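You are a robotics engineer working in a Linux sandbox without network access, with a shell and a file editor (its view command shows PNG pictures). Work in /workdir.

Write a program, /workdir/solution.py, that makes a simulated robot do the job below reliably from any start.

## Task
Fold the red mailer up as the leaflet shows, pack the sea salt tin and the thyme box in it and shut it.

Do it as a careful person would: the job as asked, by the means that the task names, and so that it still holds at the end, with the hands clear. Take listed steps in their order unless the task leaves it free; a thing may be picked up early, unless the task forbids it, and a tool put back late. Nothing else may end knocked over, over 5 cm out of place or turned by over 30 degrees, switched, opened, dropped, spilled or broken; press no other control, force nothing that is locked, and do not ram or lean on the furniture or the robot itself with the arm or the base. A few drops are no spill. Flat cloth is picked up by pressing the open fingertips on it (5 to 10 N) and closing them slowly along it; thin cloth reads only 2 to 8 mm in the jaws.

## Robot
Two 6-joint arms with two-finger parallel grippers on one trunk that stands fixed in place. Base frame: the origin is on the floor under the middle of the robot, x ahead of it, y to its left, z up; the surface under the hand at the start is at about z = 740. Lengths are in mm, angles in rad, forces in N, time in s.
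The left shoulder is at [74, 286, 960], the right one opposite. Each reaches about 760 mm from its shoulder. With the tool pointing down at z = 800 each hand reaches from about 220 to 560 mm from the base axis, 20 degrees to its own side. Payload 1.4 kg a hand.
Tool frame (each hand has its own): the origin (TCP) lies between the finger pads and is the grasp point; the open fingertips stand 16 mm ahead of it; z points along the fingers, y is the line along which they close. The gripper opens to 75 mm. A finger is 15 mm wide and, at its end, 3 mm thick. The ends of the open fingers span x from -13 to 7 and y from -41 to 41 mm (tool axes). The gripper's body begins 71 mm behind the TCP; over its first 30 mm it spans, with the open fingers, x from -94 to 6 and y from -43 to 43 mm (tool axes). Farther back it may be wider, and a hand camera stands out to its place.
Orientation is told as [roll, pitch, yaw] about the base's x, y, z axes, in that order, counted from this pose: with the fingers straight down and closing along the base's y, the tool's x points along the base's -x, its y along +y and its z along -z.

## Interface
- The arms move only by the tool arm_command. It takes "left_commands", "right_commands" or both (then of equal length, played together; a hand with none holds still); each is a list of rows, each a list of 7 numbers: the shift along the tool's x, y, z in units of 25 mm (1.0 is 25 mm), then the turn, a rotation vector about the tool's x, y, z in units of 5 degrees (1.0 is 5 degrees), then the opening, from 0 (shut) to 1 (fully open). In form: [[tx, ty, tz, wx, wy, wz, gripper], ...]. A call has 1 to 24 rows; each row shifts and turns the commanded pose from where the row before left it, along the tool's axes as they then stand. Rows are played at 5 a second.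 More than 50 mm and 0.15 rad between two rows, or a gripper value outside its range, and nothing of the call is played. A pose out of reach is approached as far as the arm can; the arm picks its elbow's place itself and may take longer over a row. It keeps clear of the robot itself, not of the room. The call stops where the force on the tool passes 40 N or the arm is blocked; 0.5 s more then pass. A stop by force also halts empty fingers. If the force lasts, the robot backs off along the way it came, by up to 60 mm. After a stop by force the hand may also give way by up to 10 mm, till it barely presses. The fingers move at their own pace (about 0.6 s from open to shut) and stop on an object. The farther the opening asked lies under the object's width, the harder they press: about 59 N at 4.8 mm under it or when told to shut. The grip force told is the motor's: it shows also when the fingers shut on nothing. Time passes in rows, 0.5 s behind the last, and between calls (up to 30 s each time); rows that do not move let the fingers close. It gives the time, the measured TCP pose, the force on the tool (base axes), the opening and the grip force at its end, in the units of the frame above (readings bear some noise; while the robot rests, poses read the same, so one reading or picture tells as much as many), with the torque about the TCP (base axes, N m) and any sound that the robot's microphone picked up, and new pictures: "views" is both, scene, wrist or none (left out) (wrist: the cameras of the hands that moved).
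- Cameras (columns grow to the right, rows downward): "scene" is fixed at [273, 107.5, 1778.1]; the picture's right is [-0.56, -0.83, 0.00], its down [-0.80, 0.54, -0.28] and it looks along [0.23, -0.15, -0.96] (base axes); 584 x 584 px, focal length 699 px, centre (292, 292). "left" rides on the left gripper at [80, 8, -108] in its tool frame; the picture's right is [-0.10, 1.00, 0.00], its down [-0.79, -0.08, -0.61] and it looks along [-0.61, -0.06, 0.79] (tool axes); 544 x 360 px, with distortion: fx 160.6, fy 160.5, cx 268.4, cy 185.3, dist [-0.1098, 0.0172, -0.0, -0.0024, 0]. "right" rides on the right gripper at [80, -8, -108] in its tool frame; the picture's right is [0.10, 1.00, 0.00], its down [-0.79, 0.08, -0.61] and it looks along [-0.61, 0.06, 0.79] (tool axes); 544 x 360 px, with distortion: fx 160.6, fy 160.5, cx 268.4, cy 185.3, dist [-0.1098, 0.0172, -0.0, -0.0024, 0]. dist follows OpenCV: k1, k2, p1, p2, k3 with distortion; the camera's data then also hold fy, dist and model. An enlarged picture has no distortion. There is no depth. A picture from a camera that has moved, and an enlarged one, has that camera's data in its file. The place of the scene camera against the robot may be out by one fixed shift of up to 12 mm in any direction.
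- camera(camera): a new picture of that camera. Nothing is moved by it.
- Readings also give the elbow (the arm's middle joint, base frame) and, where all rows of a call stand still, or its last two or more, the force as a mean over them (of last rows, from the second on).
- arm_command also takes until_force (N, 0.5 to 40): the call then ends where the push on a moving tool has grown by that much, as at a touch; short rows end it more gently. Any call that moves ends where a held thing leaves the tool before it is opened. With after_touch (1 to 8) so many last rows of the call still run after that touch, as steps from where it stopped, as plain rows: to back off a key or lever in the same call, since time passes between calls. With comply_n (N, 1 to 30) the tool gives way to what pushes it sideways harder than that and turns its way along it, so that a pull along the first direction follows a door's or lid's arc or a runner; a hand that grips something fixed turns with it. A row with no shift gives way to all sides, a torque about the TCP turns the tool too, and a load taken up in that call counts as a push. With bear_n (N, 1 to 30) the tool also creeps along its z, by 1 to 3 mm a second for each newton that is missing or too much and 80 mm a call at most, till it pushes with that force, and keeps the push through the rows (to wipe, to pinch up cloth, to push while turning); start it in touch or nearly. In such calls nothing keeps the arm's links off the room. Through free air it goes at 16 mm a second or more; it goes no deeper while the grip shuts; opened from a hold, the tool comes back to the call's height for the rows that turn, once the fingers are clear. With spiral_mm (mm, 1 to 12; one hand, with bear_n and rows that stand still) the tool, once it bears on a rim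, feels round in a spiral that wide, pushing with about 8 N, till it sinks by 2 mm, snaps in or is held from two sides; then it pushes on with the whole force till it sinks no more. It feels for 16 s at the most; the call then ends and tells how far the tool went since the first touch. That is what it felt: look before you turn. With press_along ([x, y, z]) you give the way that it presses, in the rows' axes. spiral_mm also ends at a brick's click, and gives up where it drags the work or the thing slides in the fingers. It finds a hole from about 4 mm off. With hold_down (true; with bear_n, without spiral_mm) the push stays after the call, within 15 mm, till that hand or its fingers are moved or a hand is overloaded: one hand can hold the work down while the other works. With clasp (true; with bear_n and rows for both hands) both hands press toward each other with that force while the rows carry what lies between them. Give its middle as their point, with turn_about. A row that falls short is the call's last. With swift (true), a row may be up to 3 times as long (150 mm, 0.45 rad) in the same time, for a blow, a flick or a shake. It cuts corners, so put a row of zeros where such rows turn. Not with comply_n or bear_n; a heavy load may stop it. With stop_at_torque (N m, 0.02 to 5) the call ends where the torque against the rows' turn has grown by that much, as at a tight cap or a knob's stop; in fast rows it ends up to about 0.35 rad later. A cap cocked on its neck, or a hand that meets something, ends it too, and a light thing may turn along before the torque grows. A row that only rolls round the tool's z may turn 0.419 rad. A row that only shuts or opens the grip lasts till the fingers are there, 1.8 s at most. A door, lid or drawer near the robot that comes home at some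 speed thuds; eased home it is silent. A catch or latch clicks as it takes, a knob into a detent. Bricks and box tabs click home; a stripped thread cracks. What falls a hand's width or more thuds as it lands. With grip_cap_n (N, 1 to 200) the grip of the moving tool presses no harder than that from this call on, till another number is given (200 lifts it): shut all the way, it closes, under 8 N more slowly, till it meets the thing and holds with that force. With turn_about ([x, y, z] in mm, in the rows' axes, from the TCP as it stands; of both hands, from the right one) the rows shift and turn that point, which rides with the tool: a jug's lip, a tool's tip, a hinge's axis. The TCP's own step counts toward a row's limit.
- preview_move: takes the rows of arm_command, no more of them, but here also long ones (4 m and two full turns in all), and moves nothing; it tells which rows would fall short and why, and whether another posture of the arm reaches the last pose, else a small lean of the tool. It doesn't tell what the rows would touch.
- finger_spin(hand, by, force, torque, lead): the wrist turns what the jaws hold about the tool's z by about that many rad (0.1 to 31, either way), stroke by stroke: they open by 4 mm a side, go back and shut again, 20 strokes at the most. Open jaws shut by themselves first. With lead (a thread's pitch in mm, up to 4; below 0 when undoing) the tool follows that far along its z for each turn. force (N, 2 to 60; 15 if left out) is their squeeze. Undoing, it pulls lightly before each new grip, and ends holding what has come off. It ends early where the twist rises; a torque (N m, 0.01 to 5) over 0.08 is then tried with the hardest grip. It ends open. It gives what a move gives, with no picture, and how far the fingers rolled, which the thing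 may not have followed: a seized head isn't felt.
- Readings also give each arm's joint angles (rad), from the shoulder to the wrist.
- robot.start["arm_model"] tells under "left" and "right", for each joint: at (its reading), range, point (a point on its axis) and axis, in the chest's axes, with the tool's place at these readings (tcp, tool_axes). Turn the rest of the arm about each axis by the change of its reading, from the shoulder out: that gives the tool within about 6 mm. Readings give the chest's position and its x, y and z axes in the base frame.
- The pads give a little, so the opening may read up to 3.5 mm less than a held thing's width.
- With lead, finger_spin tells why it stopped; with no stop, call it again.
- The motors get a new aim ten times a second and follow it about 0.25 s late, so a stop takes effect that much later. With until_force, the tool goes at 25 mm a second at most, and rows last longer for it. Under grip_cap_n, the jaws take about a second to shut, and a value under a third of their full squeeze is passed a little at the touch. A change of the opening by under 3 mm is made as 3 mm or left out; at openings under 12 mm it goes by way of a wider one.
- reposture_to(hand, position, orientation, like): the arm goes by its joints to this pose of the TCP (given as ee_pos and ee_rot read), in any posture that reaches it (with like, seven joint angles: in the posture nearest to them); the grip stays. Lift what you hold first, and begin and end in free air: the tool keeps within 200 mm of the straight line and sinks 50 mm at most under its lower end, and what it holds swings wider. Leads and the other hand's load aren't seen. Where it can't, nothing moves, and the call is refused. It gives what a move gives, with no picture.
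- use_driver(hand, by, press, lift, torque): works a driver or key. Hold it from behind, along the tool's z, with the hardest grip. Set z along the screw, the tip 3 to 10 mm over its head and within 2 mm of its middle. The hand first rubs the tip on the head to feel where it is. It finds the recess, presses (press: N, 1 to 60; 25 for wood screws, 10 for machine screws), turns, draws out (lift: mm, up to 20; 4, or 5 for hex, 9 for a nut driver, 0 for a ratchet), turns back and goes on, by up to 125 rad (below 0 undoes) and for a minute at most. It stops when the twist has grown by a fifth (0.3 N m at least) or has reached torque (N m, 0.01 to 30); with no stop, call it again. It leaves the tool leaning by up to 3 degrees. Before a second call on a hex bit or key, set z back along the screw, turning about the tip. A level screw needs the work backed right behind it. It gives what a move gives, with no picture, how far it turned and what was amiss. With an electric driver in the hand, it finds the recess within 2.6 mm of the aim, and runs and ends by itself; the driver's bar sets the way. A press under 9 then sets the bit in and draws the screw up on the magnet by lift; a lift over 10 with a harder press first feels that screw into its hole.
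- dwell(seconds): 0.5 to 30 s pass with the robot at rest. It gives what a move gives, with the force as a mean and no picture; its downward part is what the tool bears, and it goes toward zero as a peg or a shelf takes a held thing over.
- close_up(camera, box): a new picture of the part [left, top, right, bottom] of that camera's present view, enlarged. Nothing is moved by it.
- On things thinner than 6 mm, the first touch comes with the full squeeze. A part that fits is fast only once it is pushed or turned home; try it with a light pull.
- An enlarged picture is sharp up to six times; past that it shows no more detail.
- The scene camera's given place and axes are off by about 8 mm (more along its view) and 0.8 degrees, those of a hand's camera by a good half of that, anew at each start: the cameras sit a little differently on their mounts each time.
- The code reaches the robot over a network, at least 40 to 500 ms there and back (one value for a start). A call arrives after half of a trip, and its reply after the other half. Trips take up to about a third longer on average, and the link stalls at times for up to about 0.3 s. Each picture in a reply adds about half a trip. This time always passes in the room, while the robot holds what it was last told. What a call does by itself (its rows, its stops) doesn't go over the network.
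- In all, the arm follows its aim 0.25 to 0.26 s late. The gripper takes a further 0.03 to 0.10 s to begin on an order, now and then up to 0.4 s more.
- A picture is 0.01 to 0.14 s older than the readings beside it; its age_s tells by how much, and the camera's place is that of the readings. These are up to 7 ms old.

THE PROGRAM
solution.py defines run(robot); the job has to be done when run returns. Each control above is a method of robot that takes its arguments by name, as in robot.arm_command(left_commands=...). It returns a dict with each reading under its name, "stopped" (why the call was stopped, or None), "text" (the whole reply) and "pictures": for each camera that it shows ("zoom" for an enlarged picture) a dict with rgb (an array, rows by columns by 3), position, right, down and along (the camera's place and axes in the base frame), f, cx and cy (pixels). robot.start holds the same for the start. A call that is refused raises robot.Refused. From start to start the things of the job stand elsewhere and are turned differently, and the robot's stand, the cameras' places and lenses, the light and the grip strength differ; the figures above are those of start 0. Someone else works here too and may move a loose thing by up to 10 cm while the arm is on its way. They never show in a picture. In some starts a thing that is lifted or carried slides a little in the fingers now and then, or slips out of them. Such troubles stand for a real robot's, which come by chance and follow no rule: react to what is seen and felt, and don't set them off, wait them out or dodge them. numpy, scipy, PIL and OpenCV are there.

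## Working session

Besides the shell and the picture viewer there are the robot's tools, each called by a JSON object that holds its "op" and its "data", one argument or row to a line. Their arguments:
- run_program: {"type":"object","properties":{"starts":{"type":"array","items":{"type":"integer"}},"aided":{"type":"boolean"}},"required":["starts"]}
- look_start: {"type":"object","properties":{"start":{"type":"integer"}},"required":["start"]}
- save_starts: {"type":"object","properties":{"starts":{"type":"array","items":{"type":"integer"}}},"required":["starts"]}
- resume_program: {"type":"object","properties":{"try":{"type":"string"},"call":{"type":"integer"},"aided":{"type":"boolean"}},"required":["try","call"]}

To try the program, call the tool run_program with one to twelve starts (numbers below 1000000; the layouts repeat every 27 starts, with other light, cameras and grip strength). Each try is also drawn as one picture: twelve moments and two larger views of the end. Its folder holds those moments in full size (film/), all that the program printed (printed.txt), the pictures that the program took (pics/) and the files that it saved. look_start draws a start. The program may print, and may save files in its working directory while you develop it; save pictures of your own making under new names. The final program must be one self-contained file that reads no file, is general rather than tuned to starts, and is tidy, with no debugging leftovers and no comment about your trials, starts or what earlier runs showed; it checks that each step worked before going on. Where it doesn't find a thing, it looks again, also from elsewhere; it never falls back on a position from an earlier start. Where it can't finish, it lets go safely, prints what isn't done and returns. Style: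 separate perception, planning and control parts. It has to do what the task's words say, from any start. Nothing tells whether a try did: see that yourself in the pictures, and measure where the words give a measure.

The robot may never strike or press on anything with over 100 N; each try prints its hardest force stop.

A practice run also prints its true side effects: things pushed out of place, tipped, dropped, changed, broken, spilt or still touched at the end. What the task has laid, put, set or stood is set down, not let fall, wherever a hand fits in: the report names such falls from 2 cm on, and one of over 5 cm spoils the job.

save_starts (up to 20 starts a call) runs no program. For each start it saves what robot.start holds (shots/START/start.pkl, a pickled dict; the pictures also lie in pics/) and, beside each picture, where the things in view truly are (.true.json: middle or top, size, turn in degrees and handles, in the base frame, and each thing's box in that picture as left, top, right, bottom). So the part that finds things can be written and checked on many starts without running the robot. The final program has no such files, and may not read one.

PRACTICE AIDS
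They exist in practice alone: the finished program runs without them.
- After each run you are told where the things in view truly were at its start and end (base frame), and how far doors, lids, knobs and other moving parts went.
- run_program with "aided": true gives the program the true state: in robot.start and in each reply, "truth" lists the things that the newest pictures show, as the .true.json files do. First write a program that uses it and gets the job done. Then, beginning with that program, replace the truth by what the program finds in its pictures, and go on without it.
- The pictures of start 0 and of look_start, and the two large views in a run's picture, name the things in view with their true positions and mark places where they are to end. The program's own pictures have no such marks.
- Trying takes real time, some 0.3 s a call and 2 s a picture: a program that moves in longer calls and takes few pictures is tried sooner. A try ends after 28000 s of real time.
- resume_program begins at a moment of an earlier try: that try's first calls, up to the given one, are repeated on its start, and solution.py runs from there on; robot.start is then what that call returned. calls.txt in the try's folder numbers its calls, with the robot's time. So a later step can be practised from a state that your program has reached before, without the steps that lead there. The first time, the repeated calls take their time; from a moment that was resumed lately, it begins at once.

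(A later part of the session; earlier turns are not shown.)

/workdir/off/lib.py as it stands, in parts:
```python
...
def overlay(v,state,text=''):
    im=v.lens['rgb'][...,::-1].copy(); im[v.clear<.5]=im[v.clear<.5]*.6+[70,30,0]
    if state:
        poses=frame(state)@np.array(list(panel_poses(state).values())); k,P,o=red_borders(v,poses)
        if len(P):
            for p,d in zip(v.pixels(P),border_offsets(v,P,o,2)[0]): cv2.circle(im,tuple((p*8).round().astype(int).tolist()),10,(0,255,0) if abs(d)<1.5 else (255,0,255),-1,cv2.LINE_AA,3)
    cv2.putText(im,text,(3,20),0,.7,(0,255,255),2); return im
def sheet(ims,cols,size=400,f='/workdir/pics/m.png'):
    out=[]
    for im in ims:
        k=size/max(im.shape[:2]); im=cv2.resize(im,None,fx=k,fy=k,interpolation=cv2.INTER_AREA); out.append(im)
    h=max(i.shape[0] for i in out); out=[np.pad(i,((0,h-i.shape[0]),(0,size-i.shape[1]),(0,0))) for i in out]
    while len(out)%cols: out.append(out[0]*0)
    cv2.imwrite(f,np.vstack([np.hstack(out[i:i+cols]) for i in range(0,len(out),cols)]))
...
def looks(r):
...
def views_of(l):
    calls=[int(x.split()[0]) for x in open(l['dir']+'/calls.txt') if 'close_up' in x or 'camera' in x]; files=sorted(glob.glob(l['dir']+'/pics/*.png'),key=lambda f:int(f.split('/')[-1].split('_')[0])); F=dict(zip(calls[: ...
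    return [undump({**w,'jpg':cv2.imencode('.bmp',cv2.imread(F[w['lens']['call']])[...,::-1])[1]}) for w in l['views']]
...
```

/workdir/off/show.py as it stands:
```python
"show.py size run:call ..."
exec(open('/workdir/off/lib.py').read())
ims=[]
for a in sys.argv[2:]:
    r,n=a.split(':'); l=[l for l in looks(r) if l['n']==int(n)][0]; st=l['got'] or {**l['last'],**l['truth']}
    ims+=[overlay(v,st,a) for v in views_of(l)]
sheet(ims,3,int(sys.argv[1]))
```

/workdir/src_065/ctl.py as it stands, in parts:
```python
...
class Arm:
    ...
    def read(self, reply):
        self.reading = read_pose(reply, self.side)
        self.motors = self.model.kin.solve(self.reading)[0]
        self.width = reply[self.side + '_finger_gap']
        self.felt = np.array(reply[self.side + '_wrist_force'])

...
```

{"op": "run_program", "data": {
  "starts": [33,7,8,10,11,12,13,15],
  "aided": true
}}

```text
start 33: the program ran to its end; ended at 1287 s after 598 calls; force stops 0; side effects: none; picture: runs/069_start33/film.png
truly, at the start (base frame, mm): red mailer middle [354.0, 18.0, 741.0], turned -96.0 degrees; sea salt tin middle [536.0, 215.0, 749.0], turned 65.0 degrees; red mailer inside top [358.0, 18.0, 743.0], turned -96.0 degrees; thyme box middle [386.0, -290.0, 749.0], turned -130.0 degrees; red mailer right inner wall middle [335.0, -167.0, 741.0], turned to 0.0 degrees (shut 90.0, open 0.0); red mailer right wall top middle [339.0, -134.0, 741.0], turned to 0.0 degrees (shut 90.0, open 0.0); red mailer right outer wall middle [342.0, -100.0, 741.0], turned to -0.0 degrees (shut 90.0, open 0.0); red mailer right back ear middle [424.0, -98.0, 741.0], turned to 0.0 degrees (shut 90.0, open 0.0); red mailer right front ear middle [262.0, -81.0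, 741.0], turned to -0.0 degrees (shut 90.0, open 0.0); bamboo tray middle [450.0, 530.0, 750.0], turned -90.0 degrees; red mailer right lid wing middle [508.0, -97.0, 741.0], turned to 0.0 degrees (shut 90.0, open 0.0); red mailer back wall middle [436.0, 10.0, 741.0], turned to -0.0 degrees (shut 90.0, open 0.0); red mailer front wall middle [271.0, 26.0, 741.0], turned to -0.0 degrees (shut 90.0, open 0.0); red mailer lid middle [517.0, 2.0, 741.0], turned to -0.0 degrees (shut 90.0, open 0.0); red mailer tuck flap middle [595.0, -6.0, 741.0], turned to -0.0 degrees (shut 90.0, open 0.0); red mailer left back ear middle [446.0, 117.0, 741.0], turned to 0.0 degrees (shut 90.0, open 0.0)
truly, at the end (base frame, mm): red mailer middle [420.0, 6.0, 741.0], turned -89.0 degrees; sea salt tin middle [427.0, 38.0, 752.0], turned 1.0 degrees; thyme box middle [422.0, -32.0, 752.0], turned -178.0 degrees; red mailer right wall top middle [421.0, -80.0, 803.0], turned to 86.5 degrees (shut 90.0, open 0.0); red mailer left wall top middle [419.0, 91.0, 803.0], turned to 84.8 degrees (shut 90.0, open 0.0); red mailer right outer wall middle [421.0, -83.0, 772.0], turned to 89.6 degrees (shut 90.0, open 0.0); red mailer left outer wall middle [419.0, 94.0, 772.0], turned to 89.6 degrees (shut 90.0, open 0.0); red mailer right inner wall middle [421.0, -76.0, 773.0], turned to 92.8 degrees (shut 90.0, open 0.0); red mailer right lid wing middle [422.0, -69.0, 778.0], turned to 97.5 degrees (shut 90.0, open 0.0); red mailer left inner wall middle [419.0, 87.0, 773.0], turned to 94.5 degrees (shut 90.0, open 0.0); red mailer left lid wing middle [421.0, 80.0, 778.0], turned to 96.8 degrees (shut 90.0, open 0.0); red mailer left front ear middle [389.0, 90.0, 771.0], turned to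 89.5 degrees (shut 90.0, open 0.0); red mailer lid middle [421.0, 6.0, 800.0], turned to 91.5 degrees (shut 90.0, open 0.0); red mailer back wall middle [472.0, 6.0, 772.0], turned to 91.1 degrees (shut 90.0, open 0.0); red mailer tuck flap middle [370.0, 5.0, 771.0], turned to 88.1 degrees (shut 90.0, open 0.0); red mailer front wall middle [367.0, 5.0, 772.0], turned to 89.3 degrees (shut 90.0, open 0.0)
truly, parts that move: red mailer right inner wall turns from 90 (shut) to 0 (open) degrees: 0 at the start, 0 to 111.6 on the way, 92.8 at the end; red mailer right wall top turns from 90 (shut) to 0 (open) degrees: 0 at the start, -0.2 to 98.1 on the way, 86.5 at the end; red mailer right outer wall turns from 90 (shut) to 0 (open) degrees: -0 at the start, -0.2 to 90.3 on the way, 89.6 at the end; red mailer right back ear turns from 90 (shut) to 0 (open) degrees: 0 at the start, -26.6 to 153.8 on the way, 89.5 at the end; red mailer right front ear turns from 90 (shut) to 0 (open) degrees: -0 at the start, -23.1 to 152.7 on the way, 89.5 at the end; red mailer right lid wing turns from 90 (shut) to 0 (open) degrees: 0 at the start, 0 to 163.7 on the way, 97.5 at the end; red mailer back wall turns from 90 (shut) to 0 (open) degrees: -0 at the start, -0 to 145.9 on the way, 91.1 at the end; red mailer front wall turns from 90 (shut) to 0 (open) degrees: -0 at the start, -0 to 146.4 on the way, 89.3 at the end
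cal0.91 | DONE n=598

start 7: the program ran to its end; ended at 1006 s after 589 calls; force stops 0; side effects: none; picture: runs/069_start7/film.png
truly, at the start (base frame, mm): red mailer middle [482.0, -90.0, 741.0], turned -92.0 degrees; sea salt tin middle [514.0, 221.0, 749.0], turned 95.0 degrees; red mailer inside top [486.0, -90.0, 743.0], turned -92.0 degrees; thyme box middle [637.0, -289.0, 749.0], turned -11.0 degrees; red mailer right front ear middle [397.0, -195.0, 741.0], turned to -0.0 degrees (shut 90.0, open 0.0); red mailer front wall middle [400.0, -87.0, 741.0], turned to 0.0 degrees (shut 90.0, open 0.0); red mailer right outer wall middle [478.0, -209.0, 741.0], turned to -0.0 degrees (shut 90.0, open 0.0); red mailer right wall top middle [477.0, -242.0, 741.0], turned to 0.0 degrees (shut 90.0, open 0.0); red mailer right inner wall middle [476.0, -276.0, 741.0], turned to 0.0 degrees (shut 90.0, open 0.0); red mailer right back ear middle [560.0, -200.0, 741.0], turned to 0.0 degrees (shut 90.0, open 0.0); red mailer left front ear middle [404.0, 21.0, 741.0], turned to -0.0 degrees (shut 90.0, open 0.0); red mailer back wall middle [565.0, -92.0, 741.0], turned to -0.0 degrees (shut 90.0, open 0.0); bamboo tray middle [500.0, 480.0, 750.0], turned -90.0 degrees; red mailer left outer wall middle [486.0, 29.0, 741.0], turned to -0.0 degrees (shut 90.0, open 0.0); red mailer right lid wing middle [644.0, -194.0, 741.0], turned to 0.0 degrees (shut 90.0, open 0.0); red mailer left wall top middle [487.0, 63.0, 741.0], turned to 0.0 degrees (shut 90.0, open 0.0)
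truly, at the end (base frame, mm): red mailer middle [417.0, -2.0, 741.0], turned -90.0 degrees; sea salt tin middle [425.0, 32.0, 752.0], turned -180.0 degrees; thyme box middle [421.0, -38.0, 752.0], turned 0.0 degrees; red mailer right wall top middle [417.0, -87.0, 803.0], turned to 85.0 degrees (shut 90.0, open 0.0); red mailer left wall top middle [417.0, 83.0, 802.0], turned to 92.3 degrees (shut 90.0, open 0.0); red mailer right outer wall middle [417.0, -90.0, 772.0], turned to 89.6 degrees (shut 90.0, open 0.0); red mailer left outer wall middle [417.0, 87.0, 772.0], turned to 89.6 degrees (shut 90.0, open 0.0); red mailer right inner wall middle [417.0, -83.0, 773.0], turned to 94.3 degrees (shut 90.0, open 0.0); red mailer left inner wall middle [417.0, 79.0, 772.0], turned to 87.0 degrees (shut 90.0, open 0.0); red mailer right lid wing middle [418.0, -77.0, 778.0], turned to 95.5 degrees (shut 90.0, open 0.0); red mailer left lid wing middle [418.0, 73.0, 778.0], turned to 94.8 degrees (shut 90.0, open 0.0); red mailer left front ear middle [387.0, 83.0, 771.0], turned to 89.5 degrees (shut 90.0, open 0.0); red mailer lid middle [417.0, -2.0, 800.0], turned to 91.5 degrees (shut 90.0, open 0.0); red mailer back wall middle [469.0, -2.0, 772.0], turned to 91.1 degrees (shut 90.0, open 0.0); red mailer tuck flap middle [367.0, -2.0, 771.0], turned to 88.1 degrees (shut 90.0, open 0.0); red mailer front wall middle [364.0, -2.0, 772.0], turned to 89.3 degrees (shut 90.0, open 0.0)
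truly, parts that move: red mailer right front ear turns from 90 (shut) to 0 (open) degrees: -0 at the start, -24.5 to 155 on the way, 89.5 at the end; red mailer front wall turns from 90 (shut) to 0 (open) degrees: 0 at the start, 0 to 146.9 on the way, 89.3 at the end; red mailer right outer wall turns from 90 (shut) to 0 (open) degrees: -0 at the start, -0.1 to 90.1 on the way, 89.6 at the end; red mailer right wall top turns from 90 (shut) to 0 (open) degrees: 0 at the start, -0.1 to 98.3 on the way, 85 at the end; red mailer right inner wall turns from 90 (shut) to 0 (open) degrees: 0 at the start, 0 to 106.2 on the way, 94.3 at the end; red mailer right back ear turns from 90 (shut) to 0 (open) degrees: 0 at the start, -32.6 to 153.2 on the way, 89.5 at the end; red mailer left front ear turns from 90 (shut) to 0 (open) degrees: -0 at the start, -24.5 to 148.6 on the way, 89.5 at the end; red mailer back wall turns from 90 (shut) to 0 (open) degrees: -0 at the start, -0 to 148 on the way, 91.1 at the end
cal0.97 | 5#2 | DONE n=589

start 8: the program ran to its end; ended at 735 s after 394 calls; force stops 0; side effects: none; picture: runs/069_start8/film.png
truly, at the start (base frame, mm): red mailer middle [346.0, -27.0, 741.0], turned -136.0 degrees; sea salt tin middle [377.0, 183.0, 749.0], turned 9.0 degrees; red mailer inside top [349.0, -30.0, 743.0], turned -136.0 degrees; thyme box middle [410.0, -434.0, 749.0], turned 120.0 degrees; grooved side middle [289.0, -605.0, 764.0], turned 90.0 degrees; grooved side middle [360.0, -605.0, 764.0], turned -90.0 degrees; carved tile middle [449.0, -590.0, 748.0], turned -96.0 degrees; carved tile middle [449.0, -670.0, 748.0], turned -86.0 degrees; bamboo tray middle [400.0, 480.0, 750.0], turned -90.0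 degrees; carved tile middle [529.0, -630.0, 748.0], turned -88.0 degrees; marble mold base middle [420.0, -860.0, 758.0], turned -90.0 degrees; red mailer right lid wing middle [388.0, -215.0, 741.0], turned to 0.0 degrees (shut 90.0, open 0.0); red mailer left front ear middle [368.0, 107.0, 741.0], turned to -0.0 degrees (shut 90.0, open 0.0)
truly, at the end (base frame, mm): red mailer middle [400.0, -9.0, 741.0], turned -90.0 degrees; sea salt tin middle [519.0, 243.0, 749.0], turned -7.0 degrees; red mailer inside top [404.0, -9.0, 743.0], turned -90.0 degrees; thyme box middle [410.0, -434.0, 749.0], turned 120.0 degrees; red mailer left lid wing middle [454.0, 90.0, 854.0], turned to -0.9 degrees (shut 90.0, open 0.0); red mailer left inner wall middle [400.0, 174.0, 757.0], turned to 28.4 degrees (shut 90.0, open 0.0); red mailer right lid wing middle [453.0, -108.0, 854.0], turned to 1.4 degrees (shut 90.0, open 0.0); red mailer left wall top middle [400.0, 144.0, 742.0], turned to -0.7 degrees (shut 90.0, open 0.0); red mailer right wall top middle [400.0, -94.0, 802.0], turned to 92.6 degrees (shut 90.0, open 0.0); red mailer left outer wall middle [400.0, 110.0, 742.0], turned to 0.7 degrees (shut 90.0, open 0.0); red mailer right outer wall middle [400.0, -97.0, 772.0], turned to 89.6 degrees (shut 90.0, open 0.0); red mailer left back ear middle [430.0, 73.0, 771.0], turned to 97.0 degrees (shut 90.0, open 0.0); red mailer right back ear middle [429.0, -94.0, 771.0], turned to 89.5 degrees (shut 90.0, open 0.0); red mailer right inner wall middle [400.0, -90.0, 772.0], turned to 86.7 degrees (shut 90.0, open 0.0); red mailer left front ear middle [370.0, 77.0, 770.0], turned to 88.4 degrees (shut 90.0, open 0.0); red mailer right front ear middle [370.0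, -94.0, 770.0], turned to 89.5 degrees (shut 90.0, open 0.0)
truly, parts that move: red mailer right lid wing turns from 90 (shut) to 0 (open) degrees: 0 at the start, 0 to 8.1 on the way, 1.4 at the end; red mailer left front ear turns from 90 (shut) to 0 (open) degrees: -0 at the start, -24.6 to 148.1 on the way, 88.4 at the end; red mailer right back ear turns from 90 (shut) to 0 (open) degrees: 0 at the start, -19 to 156.7 on the way, 89.5 at the end; red mailer tuck flap turns from 90 (shut) to 0 (open) degrees: -0 at the start, -0.2 to -0 on the way, -0.2 at the end; red mailer right inner wall turns from 90 (shut) to 0 (open) degrees: 0 at the start, 0 to 111.6 on the way, 86.7 at the end; red mailer right wall top turns from 90 (shut) to 0 (open) degrees: 0 at the start, -0.1 to 94.8 on the way, 92.6 at the end; red mailer lid turns from 90 (shut) to 0 (open) degrees: -0 at the start, -2.5 to 5.8 on the way, 0 at the end; red mailer left outer wall turns from 90 (shut) to 0 (open) degrees: -0 at the start, -0.1 to 3 on the way, 0.7 at the end
cal0.93 | 15#2 | 15#3 | 15#4 | 15#5 | FAILED 15 it does not hold n=394

start 10: the program ran to its end; ended at 1212 s after 676 calls; force stops 0; side effects: none; picture: runs/069_start10/film.png
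truly, at the start (base frame, mm): red mailer middle [364.0, 23.0, 741.0], turned -74.0 degrees; sea salt tin middle [519.0, 289.0, 749.0], turned -152.0 degrees; red mailer inside top [368.0, 25.0, 743.0], turned -74.0 degrees; thyme box middle [482.0, -246.0, 749.0], turned -106.0 degrees; grooved side middle [339.0, -505.0, 764.0], turned 90.0 degrees; grooved side middle [410.0, -505.0, 764.0], turned -90.0 degrees; carved tile middle [499.0, -490.0, 748.0], turned -96.0 degrees; bamboo tray middle [450.0, 580.0, 750.0], turned -90.0 degrees; red mailer left inner wall middle [313.0, 202.0, 741.0], turned to 0.0 degrees (shut 90.0, open 0.0); carved tile middle [579.0, -530.0, 748.0], turned -88.0 degrees; red mailer left wall top middle [322.0, 170.0, 741.0], turned to 0.0 degrees (shut 90.0, open 0.0); red mailer right inner wall middle [416.0, -155.0, 741.0], turned to 0.0 degrees (shut 90.0, open 0.0); red mailer right front ear middle [316.0, -103.0, 741.0], turned to -0.0 degrees (shut 90.0, open 0.0); red mailer right wall top middle [406.0, -123.0, 741.0], turned to 0.0 degrees (shut 90.0, open 0.0); red mailer left outer wall middle [331.0, 138.0, 741.0], turned to -0.0 degrees (shut 90.0, open 0.0); marble mold base middle [470.0, -760.0, 758.0], turned -90.0 degrees
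truly, at the end (base frame, mm): red mailer middle [420.0, 14.0, 741.0], turned -90.0 degrees; sea salt tin middle [426.0, 49.0, 752.0], turned -179.0 degrees; thyme box middle [423.0, -19.0, 752.0], turned -179.0 degrees; red mailer right wall top middle [419.0, -71.0, 803.0], turned to 86.1 degrees (shut 90.0, open 0.0); red mailer right outer wall middle [419.0, -74.0, 772.0], turned to 89.6 degrees (shut 90.0, open 0.0); red mailer right inner wall middle [419.0, -67.0, 773.0], turned to 93.2 degrees (shut 90.0, open 0.0); red mailer right lid wing middle [420.0, -59.0, 778.0], turned to 98.8 degrees (shut 90.0, open 0.0); red mailer left wall top middle [420.0, 99.0, 803.0], turned to 88.4 degrees (shut 90.0, open 0.0); red mailer left outer wall middle [420.0, 103.0, 772.0], turned to 89.6 degrees (shut 90.0, open 0.0); red mailer left inner wall middle [420.0, 96.0, 773.0], turned to 91.4 degrees (shut 90.0, open 0.0); red mailer left lid wing middle [421.0, 88.0, 778.0], turned to 98.1 degrees (shut 90.0, open 0.0); red mailer left front ear middle [390.0, 99.0, 771.0], turned to 89.5 degrees (shut 90.0, open 0.0); red mailer lid middle [420.0, 14.0, 800.0], turned to 91.5 degrees (shut 90.0, open 0.0); red mailer back wall middle [472.0, 14.0, 772.0], turned to 91.1 degrees (shut 90.0, open 0.0); red mailer tuck flap middle [370.0, 14.0, 771.0], turned to 88.1 degrees (shut 90.0, open 0.0); red mailer front wall middle [367.0, 14.0, 772.0], turned to 89.3 degrees (shut 90.0, open 0.0)
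truly, parts that move: red mailer left inner wall turns from 90 (shut) to 0 (open) degrees: 0 at the start, 0 to 110.6 on the way, 91.4 at the end; red mailer left wall top turns from 90 (shut) to 0 (open) degrees: 0 at the start, -0.2 to 98.2 on the way, 88.4 at the end; red mailer right inner wall turns from 90 (shut) to 0 (open) degrees: 0 at the start, 0 to 111.6 on the way, 93.2 at the end; red mailer right front ear turns from 90 (shut) to 0 (open) degrees: -0 at the start, -24.8 to 153.3 on the way, 89.5 at the end; red mailer right wall top turns from 90 (shut) to 0 (open) degrees: 0 at the start, -0.1 to 97.6 on the way, 86.1 at the end; red mailer left outer wall turns from 90 (shut) to 0 (open) degrees: -0 at the start, -0 to 90.4 on the way, 89.6 at the end; red mailer left back ear turns from 90 (shut) to 0 (open) degrees: 0 at the start, -22.8 to 166 on the way, 90 at the end; red mailer left lid wing turns from 90 (shut) to 0 (open) degrees: 0 at the start, -13.4 to 164.3 on the way, 98.1 at the end
cal0.72! | cal0.83! | cal0.91 | 22!steer_tuck:the mailer was lost from sight | 22#2 | DONE n=676

start 11: the program ran to its end; ended at 1150 s after 559 calls; force stops 0; side effects: none; picture: runs/069_start11/film.png
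truly, at the start (base frame, mm): red mailer middle [390.0, -9.0, 741.0], turned -103.0 degrees; sea salt tin middle [539.0, 203.0, 749.0], turned 22.0 degrees; red mailer inside top [394.0, -10.0, 743.0], turned -103.0 degrees; thyme box middle [446.0, -418.0, 749.0], turned 39.0 degrees; red mailer right inner wall middle [347.0, -190.0, 741.0], turned to 0.0 degrees (shut 90.0, open 0.0); red mailer right wall top middle [355.0, -158.0, 741.0], turned to 0.0 degrees (shut 90.0, open 0.0); red mailer right outer wall middle [362.0, -125.0, 741.0], turned to -0.0 degrees (shut 90.0, open 0.0); red mailer right front ear middle [286.0, -96.0, 741.0], turned to -0.0 degrees (shut 90.0, open 0.0); red mailer right back ear middle [444.0, -133.0, 741.0], turned to 0.0 degrees (shut 90.0, open 0.0); red mailer right lid wing middle [527.0, -144.0, 741.0], turned to 0.0 degrees (shut 90.0, open 0.0); red mailer front wall middle [309.0, 10.0, 741.0], turned to 0.0 degrees (shut 90.0, open 0.0); red mailer back wall middle [471.0, -28.0, 741.0], turned to -0.0 degrees (shut 90.0, open 0.0); bamboo tray middle [450.0, 480.0, 750.0], turned -90.0 degrees; red mailer lid middle [550.0, -47.0, 741.0], turned to -0.0 degrees (shut 90.0, open 0.0); red mailer tuck flap middle [625.0, -65.0, 741.0], turned to -0.0 degrees (shut 90.0, open 0.0); red mailer left front ear middle [335.0, 115.0, 741.0], turned to -0.0 degrees (shut 90.0, open 0.0)
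truly, at the end (base frame, mm): red mailer middle [421.0, 4.0, 741.0], turned -90.0 degrees; sea salt tin middle [429.0, 39.0, 752.0], turned 0.0 degrees; thyme box middle [427.0, -29.0, 752.0], turned 0.0 degrees; red mailer right wall top middle [421.0, -81.0, 803.0], turned to 82.0 degrees (shut 90.0, open 0.0); red mailer left wall top middle [421.0, 90.0, 803.0], turned to 88.5 degrees (shut 90.0, open 0.0); red mailer right outer wall middle [421.0, -84.0, 772.0], turned to 89.6 degrees (shut 90.0, open 0.0); red mailer left outer wall middle [421.0, 93.0, 772.0], turned to 89.5 degrees (shut 90.0, open 0.0); red mailer right inner wall middle [421.0, -77.0, 773.0], turned to 97.2 degrees (shut 90.0, open 0.0); red mailer left inner wall middle [421.0, 86.0, 773.0], turned to 90.9 degrees (shut 90.0, open 0.0); red mailer right lid wing middle [422.0, -71.0, 778.0], turned to 94.1 degrees (shut 90.0, open 0.0); red mailer left lid wing middle [422.0, 80.0, 778.0], turned to 94.6 degrees (shut 90.0, open 0.0); red mailer left front ear middle [391.0, 89.0, 771.0], turned to 89.4 degrees (shut 90.0, open 0.0); red mailer lid middle [421.0, 4.0, 800.0], turned to 91.5 degrees (shut 90.0, open 0.0); red mailer back wall middle [473.0, 4.0, 772.0], turned to 91.1 degrees (shut 90.0, open 0.0); red mailer tuck flap middle [371.0, 4.0, 771.0], turned to 88.1 degrees (shut 90.0, open 0.0); bamboo tray middle [450.0, 480.0, 750.0], turned -90.0 degrees
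truly, parts that move: red mailer right inner wall turns from 90 (shut) to 0 (open) degrees: 0 at the start, 0 to 111.2 on the way, 97.2 at the end; red mailer right wall top turns from 90 (shut) to 0 (open) degrees: 0 at the start, -0.3 to 97.6 on the way, 82 at the end; red mailer right outer wall turns from 90 (shut) to 0 (open) degrees: -0 at the start, -0.2 to 90.3 on the way, 89.6 at the end; red mailer right front ear turns from 90 (shut) to 0 (open) degrees: -0 at the start, -23.3 to 152.8 on the way, 89.5 at the end; red mailer right back ear turns from 90 (shut) to 0 (open) degrees: 0 at the start, -23.4 to 151.5 on the way, 89.5 at the end; red mailer right lid wing turns from 90 (shut) to 0 (open) degrees: 0 at the start, 0 to 163.4 on the way, 94.1 at the end; red mailer front wall turns from 90 (shut) to 0 (open) degrees: 0 at the start, 0 to 146.5 on the way, 89.3 at the end; red mailer back wall turns from 90 (shut) to 0 (open) degrees: -0 at the start, -0 to 144.8 on the way, 91.1 at the end
cal0.97 | DONE n=559

start 12: the program ran to its end; ended at 1058 s after 540 calls; force stops 0; side effects: none; picture: runs/069_start12/film.png
truly, at the start (base frame, mm): red mailer middle [444.0, 19.0, 741.0], turned -109.0 degrees; sea salt tin middle [633.0, 244.0, 749.0], turned -18.0 degrees; red mailer inside top [448.0, 18.0, 743.0], turned -109.0 degrees; thyme box middle [532.0, -337.0, 749.0], turned -167.0 degrees; red mailer right inner wall middle [385.0, -157.0, 741.0], turned to 0.0 degrees (shut 90.0, open 0.0); red mailer right front ear middle [333.0, -57.0, 741.0], turned to -0.0 degrees (shut 90.0, open 0.0); red mailer right wall top middle [396.0, -125.0, 741.0], turned to 0.0 degrees (shut 90.0, open 0.0); red mailer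 right outer wall middle [406.0, -93.0, 741.0], turned to -0.0 degrees (shut 90.0, open 0.0); bamboo tray middle [500.0, 530.0, 750.0], turned -90.0 degrees; red mailer right back ear middle [487.0, -109.0, 741.0], turned to 0.0 degrees (shut 90.0, open 0.0); red mailer front wall middle [366.0, 46.0, 741.0], turned to 0.0 degrees (shut 90.0, open 0.0); red mailer back wall middle [523.0, -7.0, 741.0], turned to -0.0 degrees (shut 90.0, open 0.0); red mailer right lid wing middle [569.0, -127.0, 741.0], turned to 0.0 degrees (shut 90.0, open 0.0); red mailer left front ear middle [401.0, 148.0, 741.0], turned to -0.0 degrees (shut 90.0, open 0.0); red mailer lid middle [600.0, -33.0, 741.0], turned to -0.0 degrees (shut 90.0, open 0.0); red mailer left outer wall middle [482.0, 132.0, 741.0], turned to -0.0 degrees (shut 90.0, open 0.0)
truly, at the end (base frame, mm): red mailer middle [436.0, -1.0, 741.0], turned -91.0 degrees; sea salt tin middle [442.0, 33.0, 752.0], turned 0.0 degrees; thyme box middle [439.0, -32.0, 752.0], turned 178.0 degrees; red mailer right wall top middle [434.0, -87.0, 803.0], turned to 89.3 degrees (shut 90.0, open 0.0); red mailer left wall top middle [437.0, 84.0, 803.0], turned to 89.5 degrees (shut 90.0, open 0.0); red mailer right outer wall middle [434.0, -90.0, 772.0], turned to 89.5 degrees (shut 90.0, open 0.0); red mailer right lid wing middle [435.0, -79.0, 778.0], turned to 89.0 degrees (shut 90.0, open 0.0); red mailer right inner wall middle [434.0, -83.0, 773.0], turned to 90.0 degrees (shut 90.0, open 0.0); red mailer left outer wall middle [438.0, 87.0, 772.0], turned to 89.5 degrees (shut 90.0, open 0.0); red mailer left inner wall middle [437.0, 80.0, 773.0], turned to 89.9 degrees (shut 90.0, open 0.0); red mailer left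 lid wing middle [439.0, 76.0, 778.0], turned to 89.1 degrees (shut 90.0, open 0.0); red mailer left front ear middle [408.0, 84.0, 771.0], turned to 89.4 degrees (shut 90.0, open 0.0); red mailer lid middle [436.0, -1.0, 800.0], turned to 91.5 degrees (shut 90.0, open 0.0); red mailer back wall middle [487.0, -3.0, 772.0], turned to 91.1 degrees (shut 90.0, open 0.0); red mailer tuck flap middle [386.0, 0.0, 771.0], turned to 88.1 degrees (shut 90.0, open 0.0); red mailer front wall middle [383.0, 0.0, 772.0], turned to 89.3 degrees (shut 90.0, open 0.0)
truly, parts that move: red mailer right inner wall turns from 90 (shut) to 0 (open) degrees: 0 at the start, 0 to 108 on the way, 90 at the end; red mailer right front ear turns from 90 (shut) to 0 (open) degrees: -0 at the start, -23.4 to 156.7 on the way, 89.5 at the end; red mailer right wall top turns from 90 (shut) to 0 (open) degrees: 0 at the start, -0.3 to 98.1 on the way, 89.3 at the end; red mailer right outer wall turns from 90 (shut) to 0 (open) degrees: -0 at the start, -0.3 to 90 on the way, 89.5 at the end; red mailer right back ear turns from 90 (shut) to 0 (open) degrees: 0 at the start, -27.4 to 154.1 on the way, 89.5 at the end; red mailer front wall turns from 90 (shut) to 0 (open) degrees: 0 at the start, 0 to 146.5 on the way, 89.3 at the end; red mailer back wall turns from 90 (shut) to 0 (open) degrees: -0 at the start, -0.1 to 146.2 on the way, 91.1 at the end; red mailer right lid wing turns from 90 (shut) to 0 (open) degrees: 0 at the start, 0 to 161.5 on the way, 89 at the end
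cal0.97 | DONE n=540

start 13: the program ran to its end; ended at 635 s after 403 calls; force stops 0; side effects: none; picture: runs/069_start13/film.png
truly, at the start (base frame, mm): red mailer middle [414.0, -38.0, 741.0], turned -59.0 degrees; sea salt tin middle [662.0, 226.0, 749.0], turned 129.0 degrees; red mailer inside top [418.0, -36.0, 743.0], turned -59.0 degrees; thyme box middle [504.0, -331.0, 749.0], turned -157.0 degrees; grooved side middle [390.0, -555.0, 764.0], turned 90.0 degrees; grooved side middle [460.0, -555.0, 764.0], turned -90.0 degrees; bamboo tray middle [499.0, 530.0, 750.0], turned -90.0 degrees; red mailer left inner wall middle [319.0, 122.0, 741.0], turned to 0.0 degrees (shut 90.0, open 0.0); carved tile middle [550.0, -540.0, 748.0], turned -96.0 degrees; red mailer left wall top middle [336.0, 94.0, 741.0], turned to 0.0 degrees (shut 90.0, open 0.0); carved tile middle [550.0, -620.0, 748.0], turned -86.0 degrees; red mailer right front ear middle [400.0, -172.0, 741.0], turned to -0.0 degrees (shut 90.0, open 0.0); red mailer left back ear middle [429.0, 97.0, 741.0], turned to 0.0 degrees (shut 90.0, open 0.0); red mailer left outer wall middle [353.0, 65.0, 741.0], turned to -0.0 degrees (shut 90.0, open 0.0); red mailer left lid wing middle [505.0, 132.0, 741.0], turned to 0.0 degrees (shut 90.0, open 0.0)
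truly, at the end (base frame, mm): red mailer middle [351.0, 52.0, 741.0], turned -124.0 degrees; sea salt tin middle [662.0, 226.0, 749.0], turned 129.0 degrees; red mailer inside top [354.0, 49.0, 743.0], turned -124.0 degrees; thyme box middle [517.0, -301.0, 749.0], turned -158.0 degrees; red mailer right lid wing middle [357.0, -72.0, 852.0], turned to 1.2 degrees (shut 90.0, open 0.0); red mailer left inner wall middle [452.0, 205.0, 752.0], turned to 21.0 degrees (shut 90.0, open 0.0); red mailer left front ear middle [362.0, 174.0, 770.0], turned to -8.9 degrees (shut 90.0, open 0.0); red mailer left wall top middle [435.0, 179.0, 742.0], turned to -0.0 degrees (shut 90.0, open 0.0); red mailer right back ear middle [340.0, -71.0, 770.0], turned to -1.2 degrees (shut 90.0, open 0.0); red mailer left outer wall middle [416.0, 151.0, 742.0], turned to 0.0 degrees (shut 90.0, open 0.0); red mailer tuck flap middle [425.0, 3.0, 928.0], turned to 0.0 degrees (shut 90.0, open 0.0); red mailer left lid wing middle [469.0, 92.0, 851.0], turned to -4.9 degrees (shut 90.0, open 0.0); red mailer lid middle [412.0, 11.0, 851.0], turned to 0.1 degrees (shut 90.0, open 0.0); red mailer left back ear middle [459.0, 109.0, 770.0], turned to -1.2 degrees (shut 90.0, open 0.0); red mailer right inner wall middle [249.0, -102.0, 751.0], turned to 19.3 degrees (shut 90.0, open 0.0); red mailer right wall top middle [266.0, -76.0, 741.0], turned to -0.0 degrees (shut 90.0, open 0.0)
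truly, parts that move: red mailer left inner wall turns from 90 (shut) to 0 (open) degrees: 0 at the start, 0 to 48.4 on the way, 21 at the end; red mailer left wall top turns from 90 (shut) to 0 (open) degrees: 0 at the start, 0 to 0.2 on the way, -0 at the end; red mailer right front ear turns from 90 (shut) to 0 (open) degrees: -0 at the start, -21.1 to -0 on the way, -8.8 at the end; red mailer left back ear turns from 90 (shut) to 0 (open) degrees: 0 at the start, -3.4 to 0.2 on the way, -1.2 at the end; red mailer left outer wall turns from 90 (shut) to 0 (open) degrees: -0 at the start, -0 to 2.6 on the way, 0 at the end; red mailer left lid wing turns from 90 (shut) to 0 (open) degrees: 0 at the start, -12.3 to 0 on the way, -4.9 at the end; red mailer right inner wall turns from 90 (shut) to 0 (open) degrees: 0 at the start, 0 to 46.2 on the way, 19.3 at the end; red mailer right wall top turns from 90 (shut) to 0 (open) degrees: 0 at the start, -0.1 to 0.2 on the way, -0 at the end
cal0.87 | 8!raise_back:the mailer was lost from sight | 8#2 | 8!raise_back:the mailer was lost from sight | 8#3 | 8!raise_back:the mailer was lost from sight | 8#4 | 8!raise_back:the mailer was lost from sight | 8#5 | 8!raise_back:the mailer was lost from sight | FAILED 8 the mailer was lost from sight n=403

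start 15: the program ran to its end; ended at 1347 s after 795 calls; force stops 0; side effects: none; picture: runs/069_start15/film.png
truly, at the start (base frame, mm): red mailer middle [457.0, -70.0, 741.0], turned 69.0 degrees; sea salt tin middle [557.0, 287.0, 749.0], turned 161.0 degrees; red mailer inside top [453.0, -68.0, 743.0], turned 69.0 degrees; thyme box middle [548.0, -290.0, 749.0], turned 152.0 degrees; bamboo tray middle [500.0, 530.0, 750.0], turned -90.0 degrees; grooved side middle [389.0, -555.0, 764.0], turned 90.0 degrees; grooved side middle [460.0, -555.0, 764.0], turned -90.0 degrees; red mailer left inner wall middle [390.0, -243.0, 741.0], turned to 0.0 degrees (shut 90.0, open 0.0); carved tile middle [549.0, -540.0, 748.0], turned -96.0 degrees; red mailer left wall top middle [402.0, -212.0, 741.0], turned to 0.0 degrees (shut 90.0, open 0.0); carved tile middle [549.0, -620.0, 748.0], turned -86.0 degrees; red mailer left outer wall middle [414.0, -181.0, 741.0], turned to -0.0 degrees (shut 90.0, open 0.0)
truly, at the end (base frame, mm): red mailer middle [432.0, -13.0, 741.0], turned -94.0 degrees; sea salt tin middle [442.0, 23.0, 752.0], turned 176.0 degrees; thyme box middle [436.0, -46.0, 752.0], turned 176.0 degrees; red mailer right wall top middle [426.0, -98.0, 803.0], turned to 88.0 degrees (shut 90.0, open 0.0); red mailer left wall top middle [438.0, 72.0, 803.0], turned to 81.7 degrees (shut 90.0, open 0.0); red mailer right outer wall middle [426.0, -101.0, 772.0], turned to 89.5 degrees (shut 90.0, open 0.0); red mailer left outer wall middle [439.0, 75.0, 772.0], turned to 89.6 degrees (shut 90.0, open 0.0); red mailer right inner wall middle [427.0, -94.0, 773.0], turned to 91.3 degrees (shut 90.0, open 0.0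); red mailer right lid wing middle [428.0, -88.0, 778.0], turned to 94.4 degrees (shut 90.0, open 0.0); red mailer left inner wall middle [438.0, 68.0, 774.0], turned to 97.6 degrees (shut 90.0, open 0.0); red mailer left lid wing middle [439.0, 61.0, 778.0], turned to 95.9 degrees (shut 90.0, open 0.0); red mailer left front ear middle [409.0, 74.0, 771.0], turned to 89.6 degrees (shut 90.0, open 0.0); red mailer lid middle [433.0, -13.0, 800.0], turned to 91.5 degrees (shut 90.0, open 0.0); red mailer back wall middle [484.0, -17.0, 772.0], turned to 91.1 degrees (shut 90.0, open 0.0); red mailer tuck flap middle [383.0, -10.0, 771.0], turned to 88.1 degrees (shut 90.0, open 0.0); red mailer front wall middle [380.0, -9.0, 772.0], turned to 89.3 degrees (shut 90.0, open 0.0)
truly, parts that move: red mailer left inner wall turns from 90 (shut) to 0 (open) degrees: 0 at the start, 0 to 109.9 on the way, 97.6 at the end; red mailer left wall top turns from 90 (shut) to 0 (open) degrees: 0 at the start, -0.1 to 98.3 on the way, 81.7 at the end; red mailer left outer wall turns from 90 (shut) to 0 (open) degrees: -0 at the start, -0.1 to 90.4 on the way, 89.6 at the end; red mailer left front ear turns from 90 (shut) to 0 (open) degrees: -0 at the start, -23.7 to 153.8 on the way, 89.6 at the end; red mailer left back ear turns from 90 (shut) to 0 (open) degrees: 0 at the start, -24 to 160 on the way, 89.5 at the end; red mailer left lid wing turns from 90 (shut) to 0 (open) degrees: 0 at the start, -14.7 to 162.7 on the way, 95.9 at the end; red mailer right back ear turns from 90 (shut) to 0 (open) degrees: 0 at the start, -24 to 157.8 on the way, 89.5 at the end; red mailer back wall turns from 90 (shut) to 0 (open) degrees: -0 at the start, -0 to 145 on the way, 91.1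 at the end
cal0.91 | 22!steer_tuck:the mailer was lost from sight | 22#2 | 22!steer_tuck:the mailer was lost from sight | 22#3 | 22!steer_tuck:the mailer was lost from sight | 22#4 | 22!steer_tuck:the tuck is not inside | 22#5 | DONE n=795
```

```bash
cd /workdir; rm -rf src_069; cp -r src src_069; awk '/STEP 15 /{f=1} f' runs/069_start8/log.txt | head -24 | cut -c1-130; echo; awk '/STEP 15 /{f=1} f' runs/069_start7/log.txt | head -11 | cut -c1-130; grep -h LOST runs/069_start1[035]/log.txt | cut -c1-150 | sed -n '1,4p;13,16p'; n=$(grep LOST runs/069_start13/log.txt | head -1 | sed 's/\[\([0-9]*\).*/\1/'); m=$(grep LOST runs/069_start15/log.txt | head -1 | sed 's/\[\([0-9]*\).*/\1/'); python3 off/show.py 400 069_start13:$n 069_start15:$m
```

```text
[345 630] STEP 15 raise the outer walls
[346 636]    lift_side:4 l m0,0,-1 g0 F4,-5,5
[347 638]    lift_side:5 l m0,1,0 g0 F-4,6,-5
[348 642]    lift_side:6 l m4,-3,1 g0 F-1,-1,-5
[349 643]    lift_side:6 l m0,-1,-1 g0 F1,-1,-6
[350 648]    lift_side:7 l m0,7,4 g0 F1,2,-4
[351 649]    lift_side:8 l m3,7,2 g0 F0,-9,0
[354 649] LOOK lift_side:8 s203/225 l235/280 r117/125 @403,-12,-90 t-0 e-0.9,0.8,0.4 T0 Lo=0(0) Li=26(28) Lfe=94(88)
[354 649] ## 15#2
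[355 654]    lift_side:4 l m0,0,-1 g0 F4,-6,4
[356 656]    lift_side:5 l m1,-1,0 g0 F-3,6,-5
[357 660]    lift_side:6 l m4,-4,3 g0 F-2,-1,-4
[358 661]    lift_side:6 l m0,1,1 g0 F-1,-6,2
[359 665]    lift_side:7 l m-1,8,6 g0 F1,0,-3
[360 667]    lift_side:8 l m3,7,3 g0 F1,-9,-1
[363 667] LOOK lift_side:8 s203/225 l222/245 r118/125 @403,-12,-90 t-0 e-0.1,0.8,0.5 T0 Lo=0(0) Lfe=94(88)
[363 667] ## 15#3
[364 672]    lift_side:4 l m0,0,0 g0 F3,-4,3
[365 674]    lift_side:5 l m0,0,0 g0 F-4,6,-6
[366 678]    lift_side:6 l m5,-4,1 g0 F-1,0,-5
[367 679]    lift_side:6 l m1,0,0 g0 F0,-1,-5
[368 683]    lift_side:7 l m-3,9,6 g0 F1,1,-3
[369 685]    lift_side:8 l m4,6,3 g0 F0,-8,0
[372 685] LOOK lift_side:8 s203/225 l235/280 r118/125 @403,-12,-90 t-0 e-0.2,0.8,0.6 T0 Lo=0(0) Lfe=94(88)

[346 606] STEP 15 raise the outer walls
[347 611]    lift_side:4 l m-1,-1,-1 g0 F4,-5,5
[348 612]    lift_side:5 l m-3,0,0 g0 F-4,6,-4
[349 617]    lift_side:6 l m0,0,2 g0 F-2,-1,-5
[350 620]    lift_side:7 l m-2,11,4 g0 F0,1,-4
[351 622]    lift_side:8 l m1,9,1 g0 F-1,-9,1
[354 622] LOOK lift_side:8 s76/94 l181/230 r111/120 @395,-9,-90 t-0 e0.0,0.9,0.2 T0 Lo=36(35) Rt=94(85) Li=17(23) Ri=86(94) Lfe=97
[354 622] STEP 16 roll the side walls in
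[355 627]    roll_side:9 l m0,-2,-1 g10 F-3,5,-6
[356 628]    roll_side:9 l m0,3,1 g10 F-3,6,-5
[357 628]    roll_side:9 l m-1,2,1 g10 F-2,5,-5
[641 1144] LOST steer_tuck:8 s138/163 l56/219 r156/210 @429,2,-91 t-0 e-1.2,1.0,0.1 T0 ld=76(76) tk=98(101) Lt=94(86) Rt=94(86) Li=86(94) Rw=94(99)
[644 1144] LOST steer_tuck:8 s110/141 l33/194 r148/203 @428,2,-91 t-0 e-0.9,-0.1,-0.3 T0 ld=70(76) tk=101(101) Lt=94(86) Rt=94(86) Li=86(94) Ri=86(93)
[171 280] LOST raise_back:17 s87/102 l27/157 r84/90 @370,19,-126 t0 e-0.5,-1.4,0.5 T0 bk=136(136) ld=-3(-1) Lfe=-6(-9) Rbe=-6(-3) Lw=-6(-6)
[174 280] LOST raise_back:17 s74/93 l38/157 r82/86 @370,21,-125 t-0 e-1.6,-2.5,0.7 T0 ft=82(77) bk=140(136) ld=-9(-1) Li=27(21) Lfe=-5(-9) Lbe=1(-3) R
[638 1111] LOST steer_tuck:8 s93/104 l74/188 r110/162 @421,6,-92 t-3 e-1.1,1.7,-0.1 T0 ld=58(59) tk=147(106) Lt=94(82) Rt=94(88) Li=86(98) Lw=84(96)
[641 1111] LOST steer_tuck:8 s49/98 l47/196 r102/132 @419,5,-93 t-0 e-0.2,0.1,-0.7 T0 ld=67(59) tk=114(106) Lt=94(82) Rt=94(88) Li=86(98) Ri=86(91) Lw
[673 1161] LOST steer_tuck:8 s118/129 l71/215 r144/179 @420,5,-93 t-0 e0.3,0.7,-0.6 T0 ld=79(69) tk=119(104) Lt=94(82) Rt=94(88) Li=86(98) Ri=86(91) L
[676 1161] LOST steer_tuck:8 s75/111 l68/186 r103/125 @418,5,-93 t0 e0.0,-0.7,-0.6 T0 ld=67(69) tk=102(104) Lt=94(82) Rt=94(88) Li=86(98) Ri=86(91) Lw
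```

View /workdir/pics/m.png

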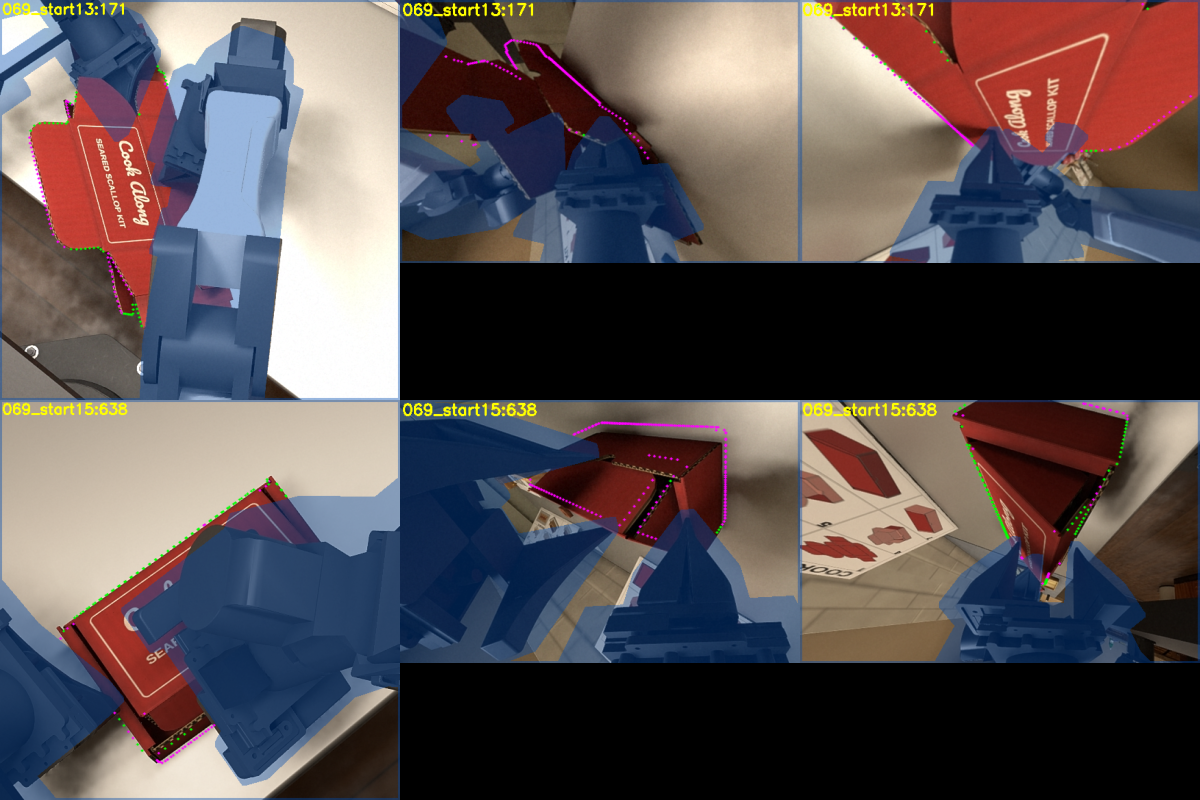

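```bash
cd /workdir && grep -h -A2 "## cal" runs/069_start{10,13,8}/log.txt | sed 's/\. */ /g' | cut -c1-130; python3 - <<'E'
exec(open('/workdir/off/lib.py').read())
l=[l for l in looks('069_start10') if 'cal' in l][-1]; V=views_of(l)
ims=[overlay(V[i],l['cal'],str(i)) for i in (0,3,5,8,12,16)]
sheet(ims,3,420)
E
```

```text
[41 62] ## cal0 72!
[41 62] [[256 28 243 84 92 129 154 187 11 33 6 29 197 212 135 184 234 178 111 261 240 256 ]
 [281 275 268 124 174 170 184 220 192 71 194 275 199 214 137 187 238 184 111 274 268 281 ]]
--
[82 128] ## cal0 83!
[82 128] [[256 6 141 108 147 169 178 197 23 63 138 77 198 211 135 185 234 180 110 265 238 256 ]
 [281 118 144 123 174 169 181 220 191 71 196 275 199 214 136 187 238 186 111 274 268 281 ]]
--
[123 194] ## cal0 91
[123 194] [[252 0 0 108 146 170 178 195 119 70 187 196 198 210 133 185 235 178 107 266 241 256 ]
 [277 0 0 122 176 170 184 220 190 71 195 274 200 213 135 187 238 185 109 274 268 281 ]]
--
[41 61] ## cal0 87
[41 61] [[264 224 206 146 156 171 158 197 178 99 199 222 165 141 155 181 200 152 91 210 202 265 ]
 [280 279 271 191 186 176 163 245 200 99 235 279 186 152 155 184 224 175 91 231 271 280 ]]
--
[41 64] ## cal0 93
[41 64] [[248 246 252 174 189 164 128 218 157 130 213 240 130 152 140 161 192 155 79 193 254 248 ]
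 [280 267 273 180 205 164 130 250 164 131 221 266 153 188 141 166 212 156 79 197 273 280 ]]
```

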